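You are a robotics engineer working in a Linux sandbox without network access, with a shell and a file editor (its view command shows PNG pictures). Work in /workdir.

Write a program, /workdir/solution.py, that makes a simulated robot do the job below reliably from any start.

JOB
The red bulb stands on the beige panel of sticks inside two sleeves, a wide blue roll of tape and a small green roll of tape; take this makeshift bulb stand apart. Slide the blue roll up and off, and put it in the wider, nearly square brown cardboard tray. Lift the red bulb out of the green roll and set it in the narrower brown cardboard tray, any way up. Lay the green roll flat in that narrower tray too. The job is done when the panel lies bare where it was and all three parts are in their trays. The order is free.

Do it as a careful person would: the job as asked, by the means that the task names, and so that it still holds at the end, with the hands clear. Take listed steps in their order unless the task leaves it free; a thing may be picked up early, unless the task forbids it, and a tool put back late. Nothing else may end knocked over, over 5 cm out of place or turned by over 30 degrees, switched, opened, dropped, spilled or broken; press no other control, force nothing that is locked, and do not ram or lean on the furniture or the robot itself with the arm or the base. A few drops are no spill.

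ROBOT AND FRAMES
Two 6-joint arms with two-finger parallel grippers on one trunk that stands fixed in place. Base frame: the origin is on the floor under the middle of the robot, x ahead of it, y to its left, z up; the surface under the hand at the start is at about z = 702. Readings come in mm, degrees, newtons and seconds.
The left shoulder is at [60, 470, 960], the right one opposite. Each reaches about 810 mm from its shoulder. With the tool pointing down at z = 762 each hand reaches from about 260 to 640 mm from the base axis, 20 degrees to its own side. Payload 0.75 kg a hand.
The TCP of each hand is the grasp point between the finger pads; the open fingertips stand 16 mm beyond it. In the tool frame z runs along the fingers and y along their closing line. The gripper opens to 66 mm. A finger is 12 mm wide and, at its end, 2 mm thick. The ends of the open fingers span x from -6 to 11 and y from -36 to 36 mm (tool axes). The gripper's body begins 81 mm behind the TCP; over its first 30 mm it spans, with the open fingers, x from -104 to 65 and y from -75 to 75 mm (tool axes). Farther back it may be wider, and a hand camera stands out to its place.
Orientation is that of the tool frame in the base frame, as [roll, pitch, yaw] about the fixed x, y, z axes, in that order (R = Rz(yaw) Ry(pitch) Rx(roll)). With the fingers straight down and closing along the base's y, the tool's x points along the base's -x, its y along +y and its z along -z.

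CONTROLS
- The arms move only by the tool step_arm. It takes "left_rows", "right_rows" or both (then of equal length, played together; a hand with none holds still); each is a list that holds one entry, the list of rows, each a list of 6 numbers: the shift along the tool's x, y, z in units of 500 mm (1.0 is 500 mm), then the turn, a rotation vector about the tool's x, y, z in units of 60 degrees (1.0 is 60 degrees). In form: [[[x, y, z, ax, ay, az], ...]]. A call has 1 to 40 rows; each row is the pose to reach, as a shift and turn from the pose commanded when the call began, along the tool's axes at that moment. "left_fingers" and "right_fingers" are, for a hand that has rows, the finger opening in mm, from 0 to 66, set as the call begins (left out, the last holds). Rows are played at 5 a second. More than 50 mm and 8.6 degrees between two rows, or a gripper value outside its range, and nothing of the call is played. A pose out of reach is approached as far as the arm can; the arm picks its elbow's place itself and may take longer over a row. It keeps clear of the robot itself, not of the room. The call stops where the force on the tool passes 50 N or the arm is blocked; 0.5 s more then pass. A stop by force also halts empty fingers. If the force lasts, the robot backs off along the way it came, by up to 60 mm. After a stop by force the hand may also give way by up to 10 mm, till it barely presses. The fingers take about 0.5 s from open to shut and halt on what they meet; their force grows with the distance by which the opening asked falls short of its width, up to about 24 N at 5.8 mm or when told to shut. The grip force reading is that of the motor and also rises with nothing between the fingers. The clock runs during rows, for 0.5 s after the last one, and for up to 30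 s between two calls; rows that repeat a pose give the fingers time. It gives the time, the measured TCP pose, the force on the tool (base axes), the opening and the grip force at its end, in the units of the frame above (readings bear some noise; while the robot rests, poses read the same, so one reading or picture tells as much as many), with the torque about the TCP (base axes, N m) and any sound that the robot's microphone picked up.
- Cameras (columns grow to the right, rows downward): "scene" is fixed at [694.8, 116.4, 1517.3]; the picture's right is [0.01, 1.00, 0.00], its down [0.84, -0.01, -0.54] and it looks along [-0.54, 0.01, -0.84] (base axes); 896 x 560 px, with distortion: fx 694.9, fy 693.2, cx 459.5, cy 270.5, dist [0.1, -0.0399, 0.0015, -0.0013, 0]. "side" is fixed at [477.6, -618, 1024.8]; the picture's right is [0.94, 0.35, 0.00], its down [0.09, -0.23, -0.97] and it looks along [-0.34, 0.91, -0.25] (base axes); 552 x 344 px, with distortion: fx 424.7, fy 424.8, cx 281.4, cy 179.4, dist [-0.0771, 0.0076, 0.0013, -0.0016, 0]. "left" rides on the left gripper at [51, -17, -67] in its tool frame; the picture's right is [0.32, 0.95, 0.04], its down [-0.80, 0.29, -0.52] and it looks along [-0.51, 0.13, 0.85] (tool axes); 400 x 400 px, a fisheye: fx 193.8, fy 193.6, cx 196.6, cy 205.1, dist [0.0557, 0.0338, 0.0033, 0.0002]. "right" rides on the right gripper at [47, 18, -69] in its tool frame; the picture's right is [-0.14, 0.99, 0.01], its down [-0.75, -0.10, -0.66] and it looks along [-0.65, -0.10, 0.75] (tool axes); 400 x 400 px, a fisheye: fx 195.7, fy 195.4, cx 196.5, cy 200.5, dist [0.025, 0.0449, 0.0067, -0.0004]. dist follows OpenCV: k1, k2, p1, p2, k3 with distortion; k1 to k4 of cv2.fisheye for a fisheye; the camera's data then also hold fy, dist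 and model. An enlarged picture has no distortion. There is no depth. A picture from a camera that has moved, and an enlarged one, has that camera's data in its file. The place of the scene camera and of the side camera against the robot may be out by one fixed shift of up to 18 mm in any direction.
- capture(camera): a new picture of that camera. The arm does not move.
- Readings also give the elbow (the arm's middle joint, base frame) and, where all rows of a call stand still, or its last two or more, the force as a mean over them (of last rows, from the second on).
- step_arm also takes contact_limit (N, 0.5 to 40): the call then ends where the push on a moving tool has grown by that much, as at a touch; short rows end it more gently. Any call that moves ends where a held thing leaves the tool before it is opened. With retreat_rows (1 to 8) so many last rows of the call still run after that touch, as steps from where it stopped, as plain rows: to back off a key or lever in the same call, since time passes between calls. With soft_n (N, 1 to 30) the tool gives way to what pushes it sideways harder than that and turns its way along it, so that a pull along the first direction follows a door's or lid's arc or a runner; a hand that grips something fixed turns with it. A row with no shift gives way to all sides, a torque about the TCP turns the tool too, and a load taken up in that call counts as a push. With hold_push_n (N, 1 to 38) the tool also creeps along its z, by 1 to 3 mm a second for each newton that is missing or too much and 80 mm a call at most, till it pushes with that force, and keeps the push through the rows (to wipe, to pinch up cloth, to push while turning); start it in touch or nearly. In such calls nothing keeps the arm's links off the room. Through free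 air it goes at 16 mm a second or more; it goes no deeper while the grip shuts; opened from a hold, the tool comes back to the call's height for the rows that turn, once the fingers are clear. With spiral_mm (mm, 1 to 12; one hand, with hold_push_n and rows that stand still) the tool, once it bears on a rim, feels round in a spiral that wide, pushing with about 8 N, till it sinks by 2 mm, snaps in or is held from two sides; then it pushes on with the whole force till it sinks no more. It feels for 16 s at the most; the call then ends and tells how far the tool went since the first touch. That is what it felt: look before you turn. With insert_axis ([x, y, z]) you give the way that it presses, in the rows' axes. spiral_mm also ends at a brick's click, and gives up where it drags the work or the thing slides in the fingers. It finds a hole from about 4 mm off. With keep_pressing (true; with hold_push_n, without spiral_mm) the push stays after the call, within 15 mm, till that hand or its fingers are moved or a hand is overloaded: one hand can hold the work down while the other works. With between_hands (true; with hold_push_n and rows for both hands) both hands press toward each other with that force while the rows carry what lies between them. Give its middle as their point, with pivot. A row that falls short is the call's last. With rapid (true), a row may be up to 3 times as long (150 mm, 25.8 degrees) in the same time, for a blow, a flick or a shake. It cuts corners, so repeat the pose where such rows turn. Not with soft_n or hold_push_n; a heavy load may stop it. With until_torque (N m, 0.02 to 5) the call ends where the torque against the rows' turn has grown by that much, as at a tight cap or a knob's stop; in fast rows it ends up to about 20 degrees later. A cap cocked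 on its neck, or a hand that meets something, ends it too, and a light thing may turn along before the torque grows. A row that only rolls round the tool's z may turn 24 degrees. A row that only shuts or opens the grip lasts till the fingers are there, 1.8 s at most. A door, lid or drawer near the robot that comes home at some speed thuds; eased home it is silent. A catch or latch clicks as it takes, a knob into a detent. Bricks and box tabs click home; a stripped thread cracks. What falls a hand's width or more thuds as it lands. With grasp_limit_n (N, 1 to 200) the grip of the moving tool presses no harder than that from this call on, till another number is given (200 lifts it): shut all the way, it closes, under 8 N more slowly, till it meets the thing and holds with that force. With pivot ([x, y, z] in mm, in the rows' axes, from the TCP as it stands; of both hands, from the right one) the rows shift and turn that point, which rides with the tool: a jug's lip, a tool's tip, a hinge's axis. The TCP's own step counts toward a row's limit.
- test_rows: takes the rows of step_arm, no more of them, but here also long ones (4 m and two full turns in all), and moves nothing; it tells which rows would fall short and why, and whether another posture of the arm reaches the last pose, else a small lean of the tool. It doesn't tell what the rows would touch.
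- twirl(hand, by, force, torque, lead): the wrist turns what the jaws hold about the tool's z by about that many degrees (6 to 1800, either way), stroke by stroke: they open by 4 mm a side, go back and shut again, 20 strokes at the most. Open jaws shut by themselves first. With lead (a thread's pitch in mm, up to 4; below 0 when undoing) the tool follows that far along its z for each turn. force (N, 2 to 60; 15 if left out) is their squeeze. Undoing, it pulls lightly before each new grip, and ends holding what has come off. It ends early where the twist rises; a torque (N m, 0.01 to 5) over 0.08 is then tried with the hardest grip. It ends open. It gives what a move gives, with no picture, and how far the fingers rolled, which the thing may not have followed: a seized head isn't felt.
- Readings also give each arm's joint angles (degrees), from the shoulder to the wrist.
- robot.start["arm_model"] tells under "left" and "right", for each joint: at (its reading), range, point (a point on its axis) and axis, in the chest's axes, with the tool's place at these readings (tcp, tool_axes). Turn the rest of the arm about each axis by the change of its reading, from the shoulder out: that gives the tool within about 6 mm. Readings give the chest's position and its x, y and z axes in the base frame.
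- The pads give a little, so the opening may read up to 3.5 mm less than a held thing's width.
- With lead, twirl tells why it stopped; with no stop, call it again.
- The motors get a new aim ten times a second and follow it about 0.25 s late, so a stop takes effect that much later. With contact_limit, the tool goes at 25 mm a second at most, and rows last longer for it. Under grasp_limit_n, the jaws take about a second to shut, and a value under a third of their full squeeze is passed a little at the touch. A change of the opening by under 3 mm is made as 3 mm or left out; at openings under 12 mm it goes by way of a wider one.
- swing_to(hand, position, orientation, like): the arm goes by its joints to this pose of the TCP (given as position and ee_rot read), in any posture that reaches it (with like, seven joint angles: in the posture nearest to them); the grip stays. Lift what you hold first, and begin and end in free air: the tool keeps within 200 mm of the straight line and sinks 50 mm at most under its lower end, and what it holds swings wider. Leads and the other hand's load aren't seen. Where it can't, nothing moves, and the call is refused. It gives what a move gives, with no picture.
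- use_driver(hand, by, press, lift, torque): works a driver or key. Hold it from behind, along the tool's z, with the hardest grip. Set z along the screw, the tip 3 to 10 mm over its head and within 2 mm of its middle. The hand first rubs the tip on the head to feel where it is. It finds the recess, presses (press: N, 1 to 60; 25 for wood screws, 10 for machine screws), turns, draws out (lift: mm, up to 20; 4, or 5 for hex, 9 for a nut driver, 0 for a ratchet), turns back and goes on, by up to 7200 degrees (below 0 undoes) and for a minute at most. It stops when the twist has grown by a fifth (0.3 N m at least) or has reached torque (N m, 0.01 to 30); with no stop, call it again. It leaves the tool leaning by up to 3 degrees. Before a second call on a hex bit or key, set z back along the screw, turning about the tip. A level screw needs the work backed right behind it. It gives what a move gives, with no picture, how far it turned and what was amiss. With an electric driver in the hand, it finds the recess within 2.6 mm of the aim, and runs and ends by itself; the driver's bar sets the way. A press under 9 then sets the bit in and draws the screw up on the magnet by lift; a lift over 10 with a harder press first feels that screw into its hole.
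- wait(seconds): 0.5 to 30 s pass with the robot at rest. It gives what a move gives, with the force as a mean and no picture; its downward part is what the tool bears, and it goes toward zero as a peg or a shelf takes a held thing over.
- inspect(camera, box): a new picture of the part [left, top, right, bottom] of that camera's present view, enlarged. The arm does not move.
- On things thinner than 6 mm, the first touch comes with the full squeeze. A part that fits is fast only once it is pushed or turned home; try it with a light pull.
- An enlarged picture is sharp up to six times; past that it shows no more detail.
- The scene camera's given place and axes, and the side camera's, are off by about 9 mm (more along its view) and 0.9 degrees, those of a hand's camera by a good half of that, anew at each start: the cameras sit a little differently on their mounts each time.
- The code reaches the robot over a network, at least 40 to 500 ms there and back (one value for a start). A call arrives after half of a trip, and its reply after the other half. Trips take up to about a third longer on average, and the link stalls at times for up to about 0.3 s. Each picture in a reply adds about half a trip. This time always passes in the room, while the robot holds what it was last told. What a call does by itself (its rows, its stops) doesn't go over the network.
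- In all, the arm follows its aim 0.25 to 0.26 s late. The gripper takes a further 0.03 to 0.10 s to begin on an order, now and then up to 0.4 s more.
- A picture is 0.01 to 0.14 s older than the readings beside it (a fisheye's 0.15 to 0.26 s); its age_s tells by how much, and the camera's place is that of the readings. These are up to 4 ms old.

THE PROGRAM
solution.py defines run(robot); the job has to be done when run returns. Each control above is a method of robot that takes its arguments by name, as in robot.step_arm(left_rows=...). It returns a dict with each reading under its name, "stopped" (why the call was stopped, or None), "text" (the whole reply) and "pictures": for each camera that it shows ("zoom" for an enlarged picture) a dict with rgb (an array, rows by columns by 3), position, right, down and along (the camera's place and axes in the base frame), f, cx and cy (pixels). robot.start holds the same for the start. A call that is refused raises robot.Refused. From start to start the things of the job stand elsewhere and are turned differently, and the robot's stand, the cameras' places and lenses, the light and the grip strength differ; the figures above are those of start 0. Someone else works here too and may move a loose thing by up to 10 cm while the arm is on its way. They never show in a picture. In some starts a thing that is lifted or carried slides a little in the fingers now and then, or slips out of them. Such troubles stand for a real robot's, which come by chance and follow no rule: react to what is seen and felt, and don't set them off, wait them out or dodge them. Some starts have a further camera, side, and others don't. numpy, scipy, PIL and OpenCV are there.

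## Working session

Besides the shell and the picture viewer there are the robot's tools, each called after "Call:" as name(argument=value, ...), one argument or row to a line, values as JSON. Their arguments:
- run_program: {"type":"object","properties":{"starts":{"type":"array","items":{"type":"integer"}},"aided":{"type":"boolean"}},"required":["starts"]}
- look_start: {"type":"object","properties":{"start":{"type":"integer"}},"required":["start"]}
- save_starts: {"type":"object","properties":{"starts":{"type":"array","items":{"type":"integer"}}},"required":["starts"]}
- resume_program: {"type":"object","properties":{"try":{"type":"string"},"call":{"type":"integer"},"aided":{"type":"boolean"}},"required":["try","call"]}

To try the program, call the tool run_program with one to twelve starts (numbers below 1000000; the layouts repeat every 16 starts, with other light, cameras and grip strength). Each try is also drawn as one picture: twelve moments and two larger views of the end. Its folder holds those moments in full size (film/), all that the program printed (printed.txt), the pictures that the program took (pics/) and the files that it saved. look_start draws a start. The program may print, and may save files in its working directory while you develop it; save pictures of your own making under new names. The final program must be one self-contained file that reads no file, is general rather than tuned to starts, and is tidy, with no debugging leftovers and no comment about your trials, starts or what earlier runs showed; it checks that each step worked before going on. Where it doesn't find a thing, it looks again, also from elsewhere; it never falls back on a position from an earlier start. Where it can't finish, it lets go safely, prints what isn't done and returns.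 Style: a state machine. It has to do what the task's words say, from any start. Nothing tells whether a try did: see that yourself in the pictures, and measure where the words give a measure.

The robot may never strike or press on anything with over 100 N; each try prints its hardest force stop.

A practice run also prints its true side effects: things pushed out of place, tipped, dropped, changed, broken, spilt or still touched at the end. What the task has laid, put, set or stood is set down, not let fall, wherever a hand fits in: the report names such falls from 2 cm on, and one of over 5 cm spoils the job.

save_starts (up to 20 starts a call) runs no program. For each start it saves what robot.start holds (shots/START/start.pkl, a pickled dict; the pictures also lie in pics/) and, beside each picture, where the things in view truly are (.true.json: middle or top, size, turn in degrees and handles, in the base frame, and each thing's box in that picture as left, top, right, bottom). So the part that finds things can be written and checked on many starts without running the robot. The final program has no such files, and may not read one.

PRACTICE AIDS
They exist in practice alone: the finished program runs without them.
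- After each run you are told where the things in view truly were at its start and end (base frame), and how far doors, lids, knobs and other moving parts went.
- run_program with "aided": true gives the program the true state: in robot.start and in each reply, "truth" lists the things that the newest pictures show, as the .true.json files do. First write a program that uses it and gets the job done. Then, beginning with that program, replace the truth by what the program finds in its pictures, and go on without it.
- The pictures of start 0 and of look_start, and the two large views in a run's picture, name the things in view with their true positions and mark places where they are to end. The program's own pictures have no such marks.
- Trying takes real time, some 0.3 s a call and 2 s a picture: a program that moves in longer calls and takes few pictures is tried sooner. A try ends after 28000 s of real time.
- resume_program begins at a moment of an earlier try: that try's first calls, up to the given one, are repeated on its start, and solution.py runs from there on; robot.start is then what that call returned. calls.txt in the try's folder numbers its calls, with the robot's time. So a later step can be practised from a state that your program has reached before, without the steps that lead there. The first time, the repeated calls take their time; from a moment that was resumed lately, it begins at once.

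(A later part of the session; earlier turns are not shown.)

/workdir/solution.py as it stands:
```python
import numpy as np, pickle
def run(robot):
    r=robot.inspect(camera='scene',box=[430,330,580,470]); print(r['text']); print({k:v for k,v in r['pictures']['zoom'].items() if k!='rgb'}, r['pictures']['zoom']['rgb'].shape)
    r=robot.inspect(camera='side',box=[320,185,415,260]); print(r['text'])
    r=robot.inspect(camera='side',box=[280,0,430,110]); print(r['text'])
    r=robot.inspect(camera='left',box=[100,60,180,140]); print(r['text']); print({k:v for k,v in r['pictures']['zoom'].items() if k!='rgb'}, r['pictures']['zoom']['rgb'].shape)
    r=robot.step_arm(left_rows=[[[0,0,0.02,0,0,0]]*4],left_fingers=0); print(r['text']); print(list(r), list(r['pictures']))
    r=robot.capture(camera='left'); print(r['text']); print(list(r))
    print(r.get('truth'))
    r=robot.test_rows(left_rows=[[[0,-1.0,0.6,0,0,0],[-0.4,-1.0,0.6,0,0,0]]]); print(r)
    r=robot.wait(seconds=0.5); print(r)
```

View /workdir/pics/all_side.png

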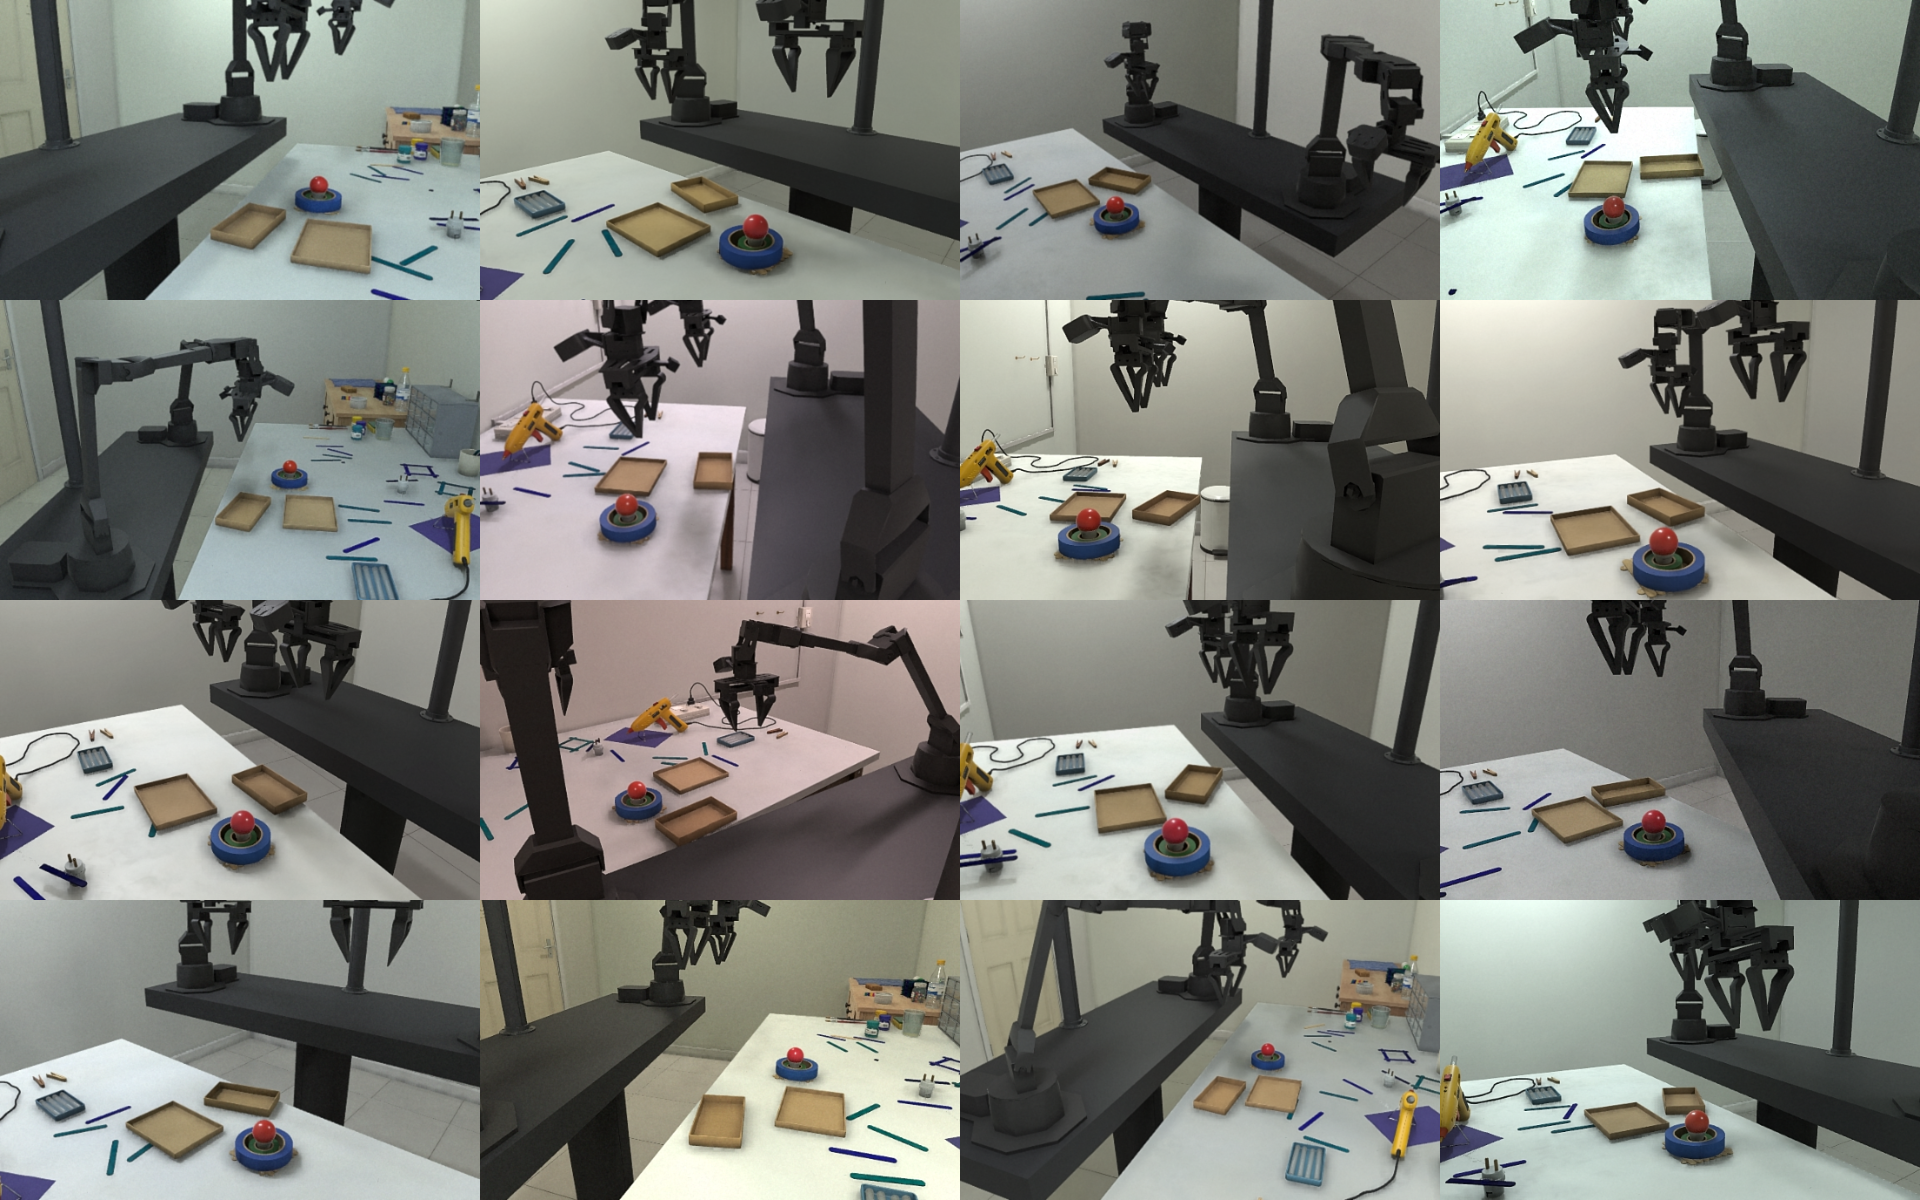

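```bash
cd /workdir; df -h . | tail -1; mkdir -p dev; cat > dev/base0.py <<'E'
import numpy as np, pickle, cv2
from scipy.spatial.transform import Rotation as Ro
np.set_printoptions(precision=1,suppress=True,linewidth=200)
def Rot(psi,a):
    return Ro.from_euler('z',psi,degrees=True).as_matrix()@np.diag([1.,-1,-1])@Ro.from_euler('y',a,degrees=True).as_matrix()
class Arm:
    def __init__(s,robot,h):
        s.robot=robot; s.h=h; s.up(robot.start); s.pc=s.p.copy(); s.Rc=s.R.copy(); s.psi=180.; s.a=0.
    def up(s,r):
        s.r=r; s.p=np.array(r[s.h+'_position']); s.R=Ro.from_euler('xyz',r[s.h+'_ee_rot'],degrees=True).as_matrix()
        s.q=np.array(r[s.h+'_joint angles']); s.F=np.array(r.get(s.h+'_mean force',r[s.h+'_force'])); s.gap=r[s.h+'_finger_gap']
    def play(s,poses,fingers=None,**kw):
        rows=[list(map(float,np.r_[s.Rc.T@(p-s.pc)/500,Ro.from_matrix(s.Rc.T@R).as_rotvec(degrees=True)/60])) for p,R in poses]
        kw[s.h+'_rows']=[rows]
        if fingers is not None: kw[s.h+'_fingers']=fingers
        s.up(s.robot.step_arm(**kw)); s.pc,s.Rc=poses[-1]
        if s.r['stopped']: print('STOP',s.r['stopped'])
        ex=[k for k in s.r if k not in s.robot.start and 'mean' not in k and 'allow' not in k]
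        if ex: print({k:s.r[k] for k in ex})
    def go(s,p,psi=None,a=None,step=30,hold=2,**kw):
        p=np.array(p,float); psi=s.psi if psi is None else psi; a=s.a if a is None else a
        n=int(max(1,np.ceil(np.linalg.norm(p-s.pc)/step),np.ceil((np.hypot(psi-s.psi,a-s.a)+1)/7)))
        poses=[(s.pc+(p-s.pc)*t,Rot(s.psi+(psi-s.psi)*t,s.a+(a-s.a)*t)) for t in np.arange(1,n+1)/n]
        while len(poses)>22: s.play(poses[:20],**kw); poses=poses[20:]
        s.play(poses+[poses[-1]]*hold,**kw); s.psi=psi; s.a=a
    def rep(s,tag=''):
        print(tag,'cmd',s.pc,s.psi,s.a,'err',s.p-s.pc,Ro.from_matrix(s.R@s.Rc.T).as_rotvec(degrees=True),'F',s.F,'gap',s.gap,s.r[s.h+'_gripper_force'])
E
cat dev/base0.py > solution.py; cat >> solution.py <<'E'
def run(robot):
    L=Arm(robot,'left'); R=Arm(robot,'right'); log=[]
    th={t['name']:t for t in robot.start['truth'] if 'centre' in t}
    c=np.array(th['masking tape']['centre']); c[2]=th['stick tray']['foot_top_z'][0]
    R.go([330,-480,1020]); R.rep()
    d=c[:2]-[60,470]; az=np.degrees(np.arctan2(d[1],d[0])); u=np.r_[d/np.linalg.norm(d),0]; v=np.array([-u[1],u[0],0]); z=np.array([0,0,1.])
    p0=az+180
    def snap(A):
        pic=robot.capture(camera=A.h)['pictures'][A.h]
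        log.append(dict(h=A.h,r=A.r,pic=pic,pc=A.pc,Rc=A.Rc,psi=A.psi,a=A.a)); A.rep()
    for du,dv,dz,dp,a in [(-40,0,200,0,0),(-40,0,100,0,0),(-40,-70,100,0,0),(-40,0,100,0,0),(-100,0,100,0,0),(-40,0,100,0,0),(0,0,100,0,-20),(-40,0,100,80,0),(-40,0,100,150,0),(0,0,100,150,20),(0,0,100,150,40),(0,0,160,150,40),(100,0,130,150,35),(-40,0,100,-80,0),(0,0,100,-150,30),(100,0,130,-150,35),(-40,0,100,0,0)]:
        L.go(c+du*u+dv*v+dz*z,p0+dp,a); snap(L)
    base=L.pc.copy()
    for ax in (u,v,z):
        for k in (1,2,3,4,6,4,2,0,-2,-4,0):
            L.go(base+k*ax); print(k,np.array([u,v,z])@(L.p-base),np.array([u,v,z])@L.F,end=' | ')
        print()
    pickle.dump(dict(log=log,start=robot.start),open('log.pkl','wb'))
    print('.'*1500)
E
```

```text
/dev/vda        252G  1.7G   80G   2% /
```

Call:
run_program(
  starts=[0,1,8],
  aided=true,
)

```text
start 0: the program ran to its end; ended at 101 s after 70 calls; force stops 0; side effects: none; picture: runs/005_start0/film.png
truly, at the start (base frame, mm): masking tape middle [362.0, 169.0, 717.0], turned 69.0 degrees; stick tray middle [422.0, -14.0, 709.0], turned -89.0 degrees; red night bulb middle [362.0, 169.0, 738.0], turned -75.0 degrees; bulb tray top [258.0, 7.0, 706.0], turned -98.0 degrees; insulating tape middle [362.0, 169.0, 714.0], turned 165.0 degrees; bulb tray middle [258.0, 7.0, 712.0], turned -98.0 degrees; popsicle stick middle [529.0, -54.0, 703.0], turned 157.0 degrees; popsicle stick middle [540.0, -144.0, 703.0], turned -13.0 degrees; popsicle stick middle [453.0, 416.0, 703.0], turned -32.0 degrees; popsicle stick middle [533.0, -191.0, 703.0], turned -2.0 degrees; stick panel middle [362.0, 169.0, 704.0], turned -89.0 degrees; popsicle stick middle [563.0, -3.0, 703.0],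 turned -126.0 degrees; hot glue stick middle [517.0, -273.0, 711.0], turned -90.0 degrees; popsicle stick middle [520.0, 442.0, 703.0], turned -6.0 degrees; hot glue stick middle [533.0, -274.0, 711.0], turned -88.0 degrees; refill tray middle [541.0, -274.0, 709.0], turned -89.0 degrees
truly, at the end (base frame, mm): masking tape middle [362.0, 169.0, 717.0], turned 69.0 degrees; stick tray middle [422.0, -14.0, 709.0], turned -89.0 degrees; red night bulb middle [362.0, 169.0, 738.0], turned -75.0 degrees; bulb tray top [258.0, 7.0, 706.0], turned -98.0 degrees; insulating tape middle [362.0, 169.0, 714.0], turned 165.0 degrees; stick panel middle [362.0, 169.0, 704.0], turned -89.0 degrees; bulb tray middle [258.0, 7.0, 712.0], turned -98.0 degrees; popsicle stick middle [453.0, 416.0, 703.0], turned -32.0 degrees; popsicle stick middle [520.0, 442.0, 703.0], turned -6.0 degrees; square-ended popsicle stick middle [631.0, 116.0, 728.0], turned 16.0 degrees; popsicle stick middle [563.0, -3.0, 703.0], turned -126.0 degrees; lamp holder middle [631.0, 100.0, 727.0], turned -178.0 degrees; popsicle stick middle [529.0, -54.0, 703.0], turned 157.0 degrees; popsicle stick middle [658.0, 143.0, 703.0], turned 179.0 degrees; popsicle stick middle [481.0, 502.0, 703.0], turned -60.0 degrees; wooden peg middle [479.0, -429.0, 707.0], turned -77.0 degrees
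truly, parts that move: beige peg jaw turns from 0 (shut) to 19 (open) degrees: -0 at the start, -0 to -0 on the way, -0 at the end; brown peg jaw turns from 0 (shut) to 19 (open) degrees: -0 at the start, -0 to -0 on the way, -0 at the end
| 0 [-0.4  1.8 -6.5] [12.4  0.8 -4.6] | -2 [-2.9  1.7 -8.1] [14.2  0.1 -6.3] | -4 [-4.5  1.7 -8.3] [14.2  0.6 -6.3] | 0 [-3.9  1.7 -8. ] [-2.2  0.4 -6.1] | 
1 [-3.9  1.7 -8. ] [-3.  -0.1 -6.5] | 2 [-2.9  2.  -7.7] [-4.1 -1.1 -6.3] | 3 [-3.1  2.5 -7.7] [-1.7 -0.6 -6.8] | 4 [-3.2  4.1 -7.5] [-0.8 -0.7 -6.9] | 6 [-3.4  6.3 -7.5] [-1.3 -0.6 -6.6] | 4 [-3.3  5.8 -7.5] [-0.6  0.4 -7. ] | 2 [-3.1  4.5 -7.7] [ 1.1  0.4 -7. ] | 0 [-3.1  2.  -7.5] [ 4.2  0.7 -7. ] | -2 [-3.  -0.4 -7.5] [ 2.5  0.7 -6.8] | -4 [-3.1 -2.2 -7.4] [ 3.6  0.5 -6. ] | 0 [-3.1  0.5 -7.6] [ 3.8 -0.7 -6.7] | 
1 [-3.4  0.5 -7.5] [ 3.4 -0.5 -8. ] | 2 [-3.8  0.5 -7.4] [ 4.6 -1.  -9.1] | 3 [-3.8  0.5 -7.4] [ 4.9 -0.5 -9.2] | 4 [-4.6  0.9 -6.1] [ 1.9 -0.6 -9.2] | 6 [-5.3  0.9 -4.3] [-1.2 -0.3 -9.3] | 4 [-5.2  0.9 -4.3] [ 3.1  0.4 -6.5] | 2 [-4.1  0.7 -4.2] [ 2.9 -0.1 -5. ] | 0 [-3.   0.8 -4.4] [-0.  -0.2 -2.8] | -2 [-1.6  0.6 -4.3] [ 1.3 -0.6 -0.8] | -4 [-0.7  1.4 -4.5] [-1.6 -0.7  0.8] | 0 [-1.4  1.4 -4.5] [-1.2 -0.1 -3.6] | 
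............................................................................................................................................................................................................................................................................................................................................................................................................................................................................................................................................................................................................................................................................................................................................................................................................................................................................................................................................................................................................................................................................................................................................................................................................................................................................................................................................................................................................................................................................................................................................................

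start 1: the program ran to its end; ended at 89 s after 70 calls; force stops 0; side effects: none; picture: runs/005_start1/film.png
truly, at the start (base frame, mm): masking tape middle [398.0, 100.0, 744.0], turned 57.0 degrees; stick tray middle [464.0, -84.0, 735.0], turned -86.0 degrees; red night bulb middle [394.0, 106.0, 766.0], turned 166.0 degrees; bulb tray top [292.0, -146.0, 732.0], turned -100.0 degrees; insulating tape middle [394.0, 106.0, 741.0], turned 166.0 degrees; bulb tray middle [292.0, -146.0, 739.0], turned -100.0 degrees; popsicle stick middle [523.0, -239.0, 729.0], turned 11.0 degrees; stick panel middle [394.0, 106.0, 730.0], turned -86.0 degrees; popsicle stick middle [557.0, -99.0, 729.0], turned -103.0 degrees; hot glue stick middle [574.0, -352.0, 737.0], turned -87.0 degrees; popsicle stick middle [626.0, -251.0, 729.0], turned 11.0 degrees; hot glue stick middle [591.0, -353.0, 737.0], turned -85.0 degrees; refill tray middle [600.0, -352.0, 736.0], turned -86.0 degrees; hot glue stick middle [608.0, -354.0, 737.0], turned -87.0 degrees; popsicle stick middle [644.0, -118.0, 729.0], turned -135.0 degrees; hot glue stick middle [624.0, -349.0, 737.0], turned -85.0 degrees
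truly, at the end (base frame, mm): masking tape middle [398.0, 100.0, 744.0], turned 57.0 degrees; stick tray middle [464.0, -84.0, 735.0], turned -86.0 degrees; red night bulb middle [394.0, 106.0, 766.0], turned 166.0 degrees; bulb tray top [292.0, -146.0, 732.0], turned -100.0 degrees; insulating tape middle [394.0, 106.0, 741.0], turned 166.0 degrees; stick panel middle [394.0, 106.0, 730.0], turned -86.0 degrees; bulb tray middle [292.0, -146.0, 739.0], turned -100.0 degrees; popsicle stick middle [557.0, -99.0, 729.0], turned -103.0 degrees; popsicle stick middle [522.0, 399.0, 729.0], turned -32.0 degrees; popsicle stick middle [519.0, 425.0, 729.0], turned -21.0 degrees; wooden peg middle [541.0, -517.0, 734.0], turned -74.0 degrees; beige peg jaw middle [548.0, -512.0, 734.0], turned to -0.0 degrees (shut 0.0, open 19.0); popsicle stick middle [474.0, 478.0, 729.0], turned -45.0 degrees; popsicle stick middle [717.0, 25.0, 729.0], turned 178.0 degrees; wooden peg middle [585.0, -522.0, 734.0], turned -94.0 degrees; stick offcut middle [652.0, 369.0, 729.0], turned 171.0 degrees
truly, parts that move: beige peg jaw turns from 0 (shut) to 19 (open) degrees: -0 at the start, -0 to -0 on the way, -0 at the end; brown peg jaw turns from 0 (shut) to 19 (open) degrees: -0 at the start, -0 to -0 on the way, -0 at the end; wire stand turns from 0 (shut) to 50 (open) degrees: 0 at the start, 0 to 0 on the way, 0 at the end
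7  -0.8 -10.5] [18.5 -0.8 -4.1] | -2 [ -3.6  -0.8 -10.1] [18.  -0.4 -4.1] | -4 [ -5.1  -0.8 -10. ] [18.4 -0.2 -4.5] | 0 [-4.3 -0.9 -9.5] [-2.7 -0.7 -5.7] | 
1 [-4.3 -0.3 -9.5] [-4.  -0.8 -5.5] | 2 [-4.4  0.3 -9.5] [-4.2 -0.9 -5.1] | 3 [-4.4  0.9 -9.5] [-5.1 -0.6 -6.9] | 4 [-4.1  2.3 -9.5] [-4.8 -1.2 -7. ] | 6 [-4.2  4.4 -9.4] [-4.9 -0.8 -6.7] | 4 [-4.2  4.4 -9.4] [-5.9 -0.2 -5.7] | 2 [-3.7  3.  -9. ] [-6.4  1.  -5.6] | 0 [-3.6  1.5 -8.8] [-4.1  0.8 -6. ] | -2 [-3.4 -0.3 -8.9] [-3.8  1.1 -5.8] | -4 [-3.6 -2.8 -8.9] [-4.2  0.9 -6.2] | 0 [-3.5 -1.3 -8.8] [ 0.3 -0.8 -5.6] | 
1 [-3.5 -1.3 -8.8] [ 0.5 -0.8 -5.5] | 2 [-4.3 -1.2 -9.1] [-2.2 -0.1 -7.2] | 3 [-4.8 -1.2 -9. ] [-3.6 -0.7 -7.6] | 4 [-5.2 -1.3 -8.8] [-0.3 -0.7 -8.6] | 6 [-5.  -1.  -7.4] [-2.3 -0.5 -8.9] | 4 [-5.  -1.  -7.4] [-0.7 -0.3 -7.5] | 2 [-4.9 -1.  -7.4] [ 0.9 -0.7 -4.5] | 0 [-4.1 -1.3 -7.5] [ 2.2 -0.7 -3.2] | -2 [-3.2 -1.3 -7.5] [ 2.7 -0.4 -2.2] | -4 [-1.7 -1.2 -7.4] [ 2.3 -0.2 -1.3] | 0 [-1.7 -1.3 -7.4] [ 5.6 -0.6 -3.9] | 
.........................................................................................................................................................................................................................................................................................................................................................................................................................................................................................................................................................................................................................................................................................................................................................................................................................................................................................................................................................................................................................................................................................................................................................................................................................................................................................................................................................................................................................................................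...................................................................................................

start 8: the program ran to its end; ended at 87 s after 70 calls; force stops 0; side effects: none; picture: runs/005_start8/film.png
truly, at the start (base frame, mm): masking tape middle [468.0, 57.0, 758.0], turned -179.0 degrees; stick tray middle [515.0, -140.0, 751.0], turned -93.0 degrees; red night bulb middle [464.0, 57.0, 780.0], turned 33.0 degrees; bulb tray top [318.0, -66.0, 746.0], turned 93.0 degrees; insulating tape middle [468.0, 57.0, 755.0], turned 127.0 degrees; stick panel middle [468.0, 57.0, 744.0], turned -93.0 degrees; bulb tray middle [318.0, -66.0, 753.0], turned 93.0 degrees; popsicle stick middle [572.0, -99.0, 744.0], turned -121.0 degrees; popsicle stick middle [606.0, -268.0, 744.0], turned 46.0 degrees; popsicle stick middle [592.0, -313.0, 744.0], turned 15.0 degrees; popsicle stick middle [667.0, -189.0, 744.0], turned 168.0 degrees; hot glue stick middle [593.0, -420.0, 752.0], turned -94.0 degrees; hot glue stick middle [609.0, -423.0, 752.0], turned -92.0 degrees; refill tray middle [618.0, -424.0, 750.0], turned -93.0 degrees; hot glue stick middle [625.0, -426.0, 752.0], turned -94.0 degrees
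truly, at the end (base frame, mm): masking tape middle [468.0, 57.0, 758.0], turned -179.0 degrees; stick tray middle [515.0, -140.0, 751.0], turned -93.0 degrees; red night bulb middle [464.0, 57.0, 780.0], turned 33.0 degrees; bulb tray top [318.0, -66.0, 746.0], turned 93.0 degrees; insulating tape middle [468.0, 57.0, 755.0], turned 127.0 degrees; stick panel middle [468.0, 57.0, 744.0], turned -93.0 degrees; popsicle stick middle [572.0, -99.0, 744.0], turned -121.0 degrees; bulb tray middle [318.0, -66.0, 753.0], turned 93.0 degrees; lamp holder middle [749.0, -8.0, 769.0], turned 110.0 degrees; square-ended popsicle stick middle [765.0, -4.0, 770.0], turned -56.0 degrees; popsicle stick middle [667.0, -189.0, 744.0], turned 168.0 degrees; stick offcut middle [642.0, 254.0, 744.0], turned -82.0 degrees; popsicle stick middle [606.0, -268.0, 744.0], turned 46.0 degrees; popsicle stick middle [817.0, -20.0, 744.0], turned 112.0 degrees; wooden peg middle [539.0, -581.0, 748.0], turned -81.0 degrees; popsicle stick middle [680.0, 275.0, 744.0], turned 11.0 degrees
truly, parts that move: beige peg jaw turns from 0 (shut) to 19 (open) degrees: -0 at the start, -0 to -0 on the way, -0 at the end; brown peg jaw turns from 0 (shut) to 19 (open) degrees: -0 at the start, -0 to -0 on the way, -0 at the end
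  -1.9   0.2] | -4 [100.7 -14.6  38.1] [-22.3  -2.2   0.3] | 0 [ 99.6 -14.3  35.9] [8.7 0.3 4.4] | 
1 [ 99.6 -14.5  35.9] [4.6 1.1 4. ] | 2 [ 99.6 -14.5  35.9] [4.4 0.9 4.1] | 3 [ 99.5 -15.9  35.3] [10.4  1.8  3.8] | 4 [ 99.6 -16.4  35.3] [-3.6  0.2  1.5] | 6 [ 99.4 -17.2  35.4] [-4.5  0.3  0.9] | 4 [ 99.4 -17.2  35.4] [1.8 0.1 1.9] | 2 [ 99.7 -16.5  35.7] [-4.8 -1.3  1.3] | 0 [ 99.6 -15.8  35.6] [-5.3 -1.3  1.2] | -2 [ 99.7 -13.8  35.5] [-3.3 -0.9  2.1] | -4 [100.  -12.   35.8] [ 6.8 -0.   3.5] | 0 [ 99.7 -13.3  35.8] [1.2 0.8 2. ] | 
1 [ 99.7 -13.6  35.7] [6.4 1.2 1.2] | 2 [ 99.7 -13.6  35.7] [6.9 0.7 1.3] | 3 [ 98.5 -13.8  34. ] [11.8  1.1  0.4] | 4 [ 98.1 -13.7  33.5] [12.   0.9  0. ] | 6 [ 96.  -13.7  30.3] [13.5  0.7 -1.1] | 4 [ 96.  -13.7  30.3] [-2.   0.1 -1.8] | 2 [ 96.  -13.7  30.3] [-4.   0.  -0.8] | 0 [ 96.  -14.2  30.4] [-16.9  -0.5  -0.4] | -2 [ 97.2 -14.6  31.9] [-20.8  -0.5   1. ] | -4 [ 98.9 -15.   31.9] [-22.6  -0.5   1.1] | 0 [ 99.  -15.3  32.1] [-4.6 -0.3  0.7] | 
.........................................................................................................................................................................................................................................................................................................................................................................................................................................................................................................................................................................................................................................................................................................................................................................................................................................................................................................................................................................................................................................................................................................................................................................................................................................................................................................................................................................................................................................................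...................................................................................................
```

```bash
cd /workdir; ls runs/005_start0; head -19 runs/005_start0/printed.txt | cut -c1-520; echo; head -20 runs/005_start8/printed.txt | cut -c1-250; python3 -c "
import cv2,numpy as np,glob
ims=[cv2.imread(f) for f in sorted(glob.glob('runs/005_start0/pics/*left*.png'))][1:17]
cv2.imwrite('pics/z.png',np.vstack([np.hstack(ims[i:i+4]) for i in range(0,16,4)]))
"
```

```text
calls.txt
film
film.png
log.pkl
pics
printed.txt
solution.py
 cmd [ 330. -480. 1020.] 180.0 0.0 err [ 1.4  0.2 -4.1] [1.2 0.5 0.1] F [13.5  0.2  2.6] gap 66.0 0.1
 cmd [333.7 197.2 902. ] 135.09501778936664 0 err [ 3.  -0.2  6.3] [-0.4 -0.8  0.3] F [ 1.2 -0.8  5.7] gap 66.0 0.1
 cmd [333.7 197.2 802. ] 135.09501778936664 0 err [ 3.5 -1.1  5.6] [-0.4 -0.8  0.1] F [ 1.5 -1.9  5.3] gap 66.0 0.0
 cmd [284.3 147.7 802. ] 135.09501778936664 0 err [2.5 2.2 2.8] [-0.1 -0.6  0.1] F [-7.1 10.3  2.7] gap 66.0 0.0
 cmd [333.7 197.2 802. ] 135.09501778936664 0 err [ 3.2 -1.2  0.9] [ 0.1 -0.4 -0.1] F [ 2.7 -3.7  2.2] gap 66.0 0.2
 cmd [291.2 239.6 802. ] 135.09501778936664 0 err [ 0.3  0.7 -5.4] [ 0.9  0.4 -0.1] F [ 8.4 -8.9 -6.5] gap 66.0 0.0
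 cmd [333.7 197.2 802. ] 135.09501778936664 0 err [1.4 0.9 3.1] [-0.1 -0.6  0. ] F [-8.2  8.6  2.2] gap 66.0 0.0
 cmd [362. 169. 802.] 135.09501778936664 -20 err [ 0.1  1.6 -8.2] [ 1.3  0.6 -0. ] F [ 9.4 -9.  -7.3] gap 66.0 0.0
 cmd [333.7 197.2 802. ] 215.09501778936664 0 err [ 2.6 -2.1  2. ] [-0.1 -0.8 -0.2] F [ 1.1 -1.9  1.1] gap 66.0 0.1
 cmd [333.7 197.2 802. ] 285.09501778936664 0 err [ 1.9 -0.7  2.2] [ 0.1 -0.5 -0.4] F [ 1.8 -1.3  1.3] gap 66.0 0.1
 cmd [362. 169. 802.] 285.09501778936664 20 err [ 0.7 -0.4 -1.9] [ 0.4  0.3 -0.3] F [ 6.2 -5.9 -1.6] gap 66.0 0.0
 cmd [362. 169. 802.] 285.09501778936664 40 err [ 1.8 -0.6 -1.9] [ 0.1 -0.1  0. ] F [ 4.9 -4.4 -3.1] gap 66.0 0.1
 cmd [362. 169. 862.] 285.09501778936664 40 err [ -3.5   3.  -10.3] [1.  1.  0.2] F [ 0.4 -0.4 -8.3] gap 66.0 0.0
 cmd [432.8  98.4 832. ] 285.09501778936664 35 err [0.5 2.5 1.2] [ 0.1 -0.2  0.2] F [-9.9  8.1  2.8] gap 66.0 0.1
 cmd [333.7 197.2 802. ] 55.095017789366636 0 err [-0.4  1.  -7.1] [ 1.   0.7 -0.1] F [ 9.2 -9.8 -6. ] gap 66.0 0.0
 cmd [362. 169. 802.] -14.904982210633364 30 err [ 0.9  1.9 -7.6] [1.5 0.4 0. ] F [  6.8 -10.7  -8. ] gap 66.0 0.1
 cmd [432.8  98.4 832. ] -14.904982210633364 35 err [-1.6  2.   2. ] [-0.  -0.1 -0.2] F [-7.9 10.3  3.1] gap 66.0 0.0
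 cmd [333.7 197.2 802. ] 135.09501778936664 0 err [-0.4  2.3 -7.7] [ 1.1  0.6 -0.7] F [ 9.6 -9.9 -6.5] gap 66.0 0.2
1 [-1.9  1.5 -7.7] [ 6.5 -0.2 -6.5] | 2 [-1.7  1.6 -7.6] [-3.2 -0.4 -6.7] | 3 [-0.6  1.6 -6.7] [-4.5  0.  -6. ] | 4 [ 1.5  1.7 -5.4] [-5.2  0.4 -5. ] | 6 [ 3.8  1.8 -4.1] [-6.4  0.2 -3.5] | 4 [ 3.7  1.7 -4.1] [ 5.8  0.2 -2.6] | 2 [ 1.9  1.7 -5.2] [10.5  0.2 -3.8] | 0 [-0.4  1.8 -6.5] [12.4  0.8 -4.6] | -2 [-2.9  1.7 -8.1] [14.2  0.1 -6.3] | -4 [-4.5  1.7 -8.3] [14.2  0.6 -6.3] | 0 [-3.9  1.7 -8. ] [-2.2  0.4 -6.1] | 

 cmd [ 330. -480. 1020.] 180.0 0.0 err [ 2.2  1.8 -4.7] [ 0.7  0.7 -0. ] F [14.4  0.2  5.4] gap 66.1 0.1
 cmd [439.9  85.5 943. ] 134.65106534002956 0 err [-1.4  0.7  2.8] [-0.3  0.   0.2] F [-18.4  17.6  -4.2] gap 66.1 0.0
 cmd [439.9  85.5 843. ] 134.65106534002956 0 err [ 2.5 -3.2  9.6] [-1.  -0.7  0.1] F [ 3.8 -3.9  5.5] gap 66.1 0.2
 cmd [390.1  36.3 843. ] 134.65106534002956 0 err [ 0.6 -0.5  3.2] [-0.4 -0.3 -0.3] F [-15.7  20.5  -0.4] gap 66.1 0.1
 cmd [439.9  85.5 843. ] 134.65106534002956 0 err [-2.  -1.9 -3.4] [ 0.3  0.3 -0.1] F [ 12.4 -13.1   0.8] gap 66.1 0.1
 cmd [397.7 128.1 843. ] 134.65106534002956 0 err [ -1.6  -0.6 -11.4] [ 0.9  0.8 -0.1] F [ 14.7 -15.4  -3.8] gap 66.1 0.0
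 cmd [439.9  85.5 843. ] 134.65106534002956 0 err [-1.9 -0.9  4.9] [-0.4 -0.4 -0.2] F [-16.8  16.5  -0.5] gap 66.1 0.0
 cmd [468.  57. 843.] 134.65106534002956 -20 err [ -2.9   0.7 -15.8] [ 1.1  1.3 -0.2] F [ 17.4 -17.7  -4.8] gap 66.1 0.1
 cmd [439.9  85.5 843. ] 214.65106534002956 0 err [-0.1 -3.1  0.7] [-0.3 -0.1 -0.6] F [ 7.8 -8.6  2.6] gap 66.1 0.0
 cmd [439.9  85.5 843. ] 284.65106534002956 0 err [-0.2 -2.1  0.2] [-0.2  0.  -0.3] F [-1.2  0.9 -0.4] gap 66.1 0.1
 cmd [468.  57. 843.] 284.65106534002956 20 err [ -3.1   0.9 -16.5] [ 1.   1.2 -0.2] F [ 18.9 -17.   -4.7] gap 66.1 0.0
 cmd [468.  57. 843.] 284.65106534002956 40 err [ -3.6  -0.7 -14.5] [ 0.7  1.3 -0.2] F [ 15.9 -12.5  -7.4] gap 66.1 0.0
 cmd [468.  57. 903.] 284.65106534002956 40 err [ -4.5   1.8 -17.7] [ 1.1  1.6 -0.1] F [-2.3  0.7 -8.7] gap 66.1 0.1
 cmd [538.3 -14.1 873. ] 284.65106534002956 35 err [0.1 0.3 2.6] [-0.2  0.   0.2] F [-23.4  19.5  -0.8] gap 66.1 0.0
{'left hand out of reach, approached as far as the arm can': 'row 3 (row 3: joint 2 at its end (1 is at the shoulder); short by 1.0 mm and 4.0 degrees)'}
{'left hand out of reach, approached as far as the arm can': 'row 1 (row 1: joint 2 at its end (1 is at the shoulder); short by 3.0 mm and 5.0 degrees)'}
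 cmd [439.9  85.5 843. ] 54.65106534002956 0 err [ 88.5 -93.6  31.7] [ -13.6  -41.3 -142.5] F [-10.6   6.4   3.1] gap 66.1 0.1
{'left hand out of reach, approached as far as the arm can': 'row 9 (row 9: joint 2 at its end (1 is at the shoulder); short by 1.0 mm and 3.0 degrees)'}
 cmd [468.  57. 843.] -15.348934659970439 30 err [ 31.9 -57.8  22.5] [  -8.6  -32.6 -122.6] F [12.4 -7.5  1.9] gap 66.1 0.1
 cmd [538.3 -14.1 873. ] -15.348934659970439 35 err [-143.2   11.9   -2.9] [  -9.3  -30.1 -122.9] F [13.4 -9.  -6. ] gap 66.1 0.1
```

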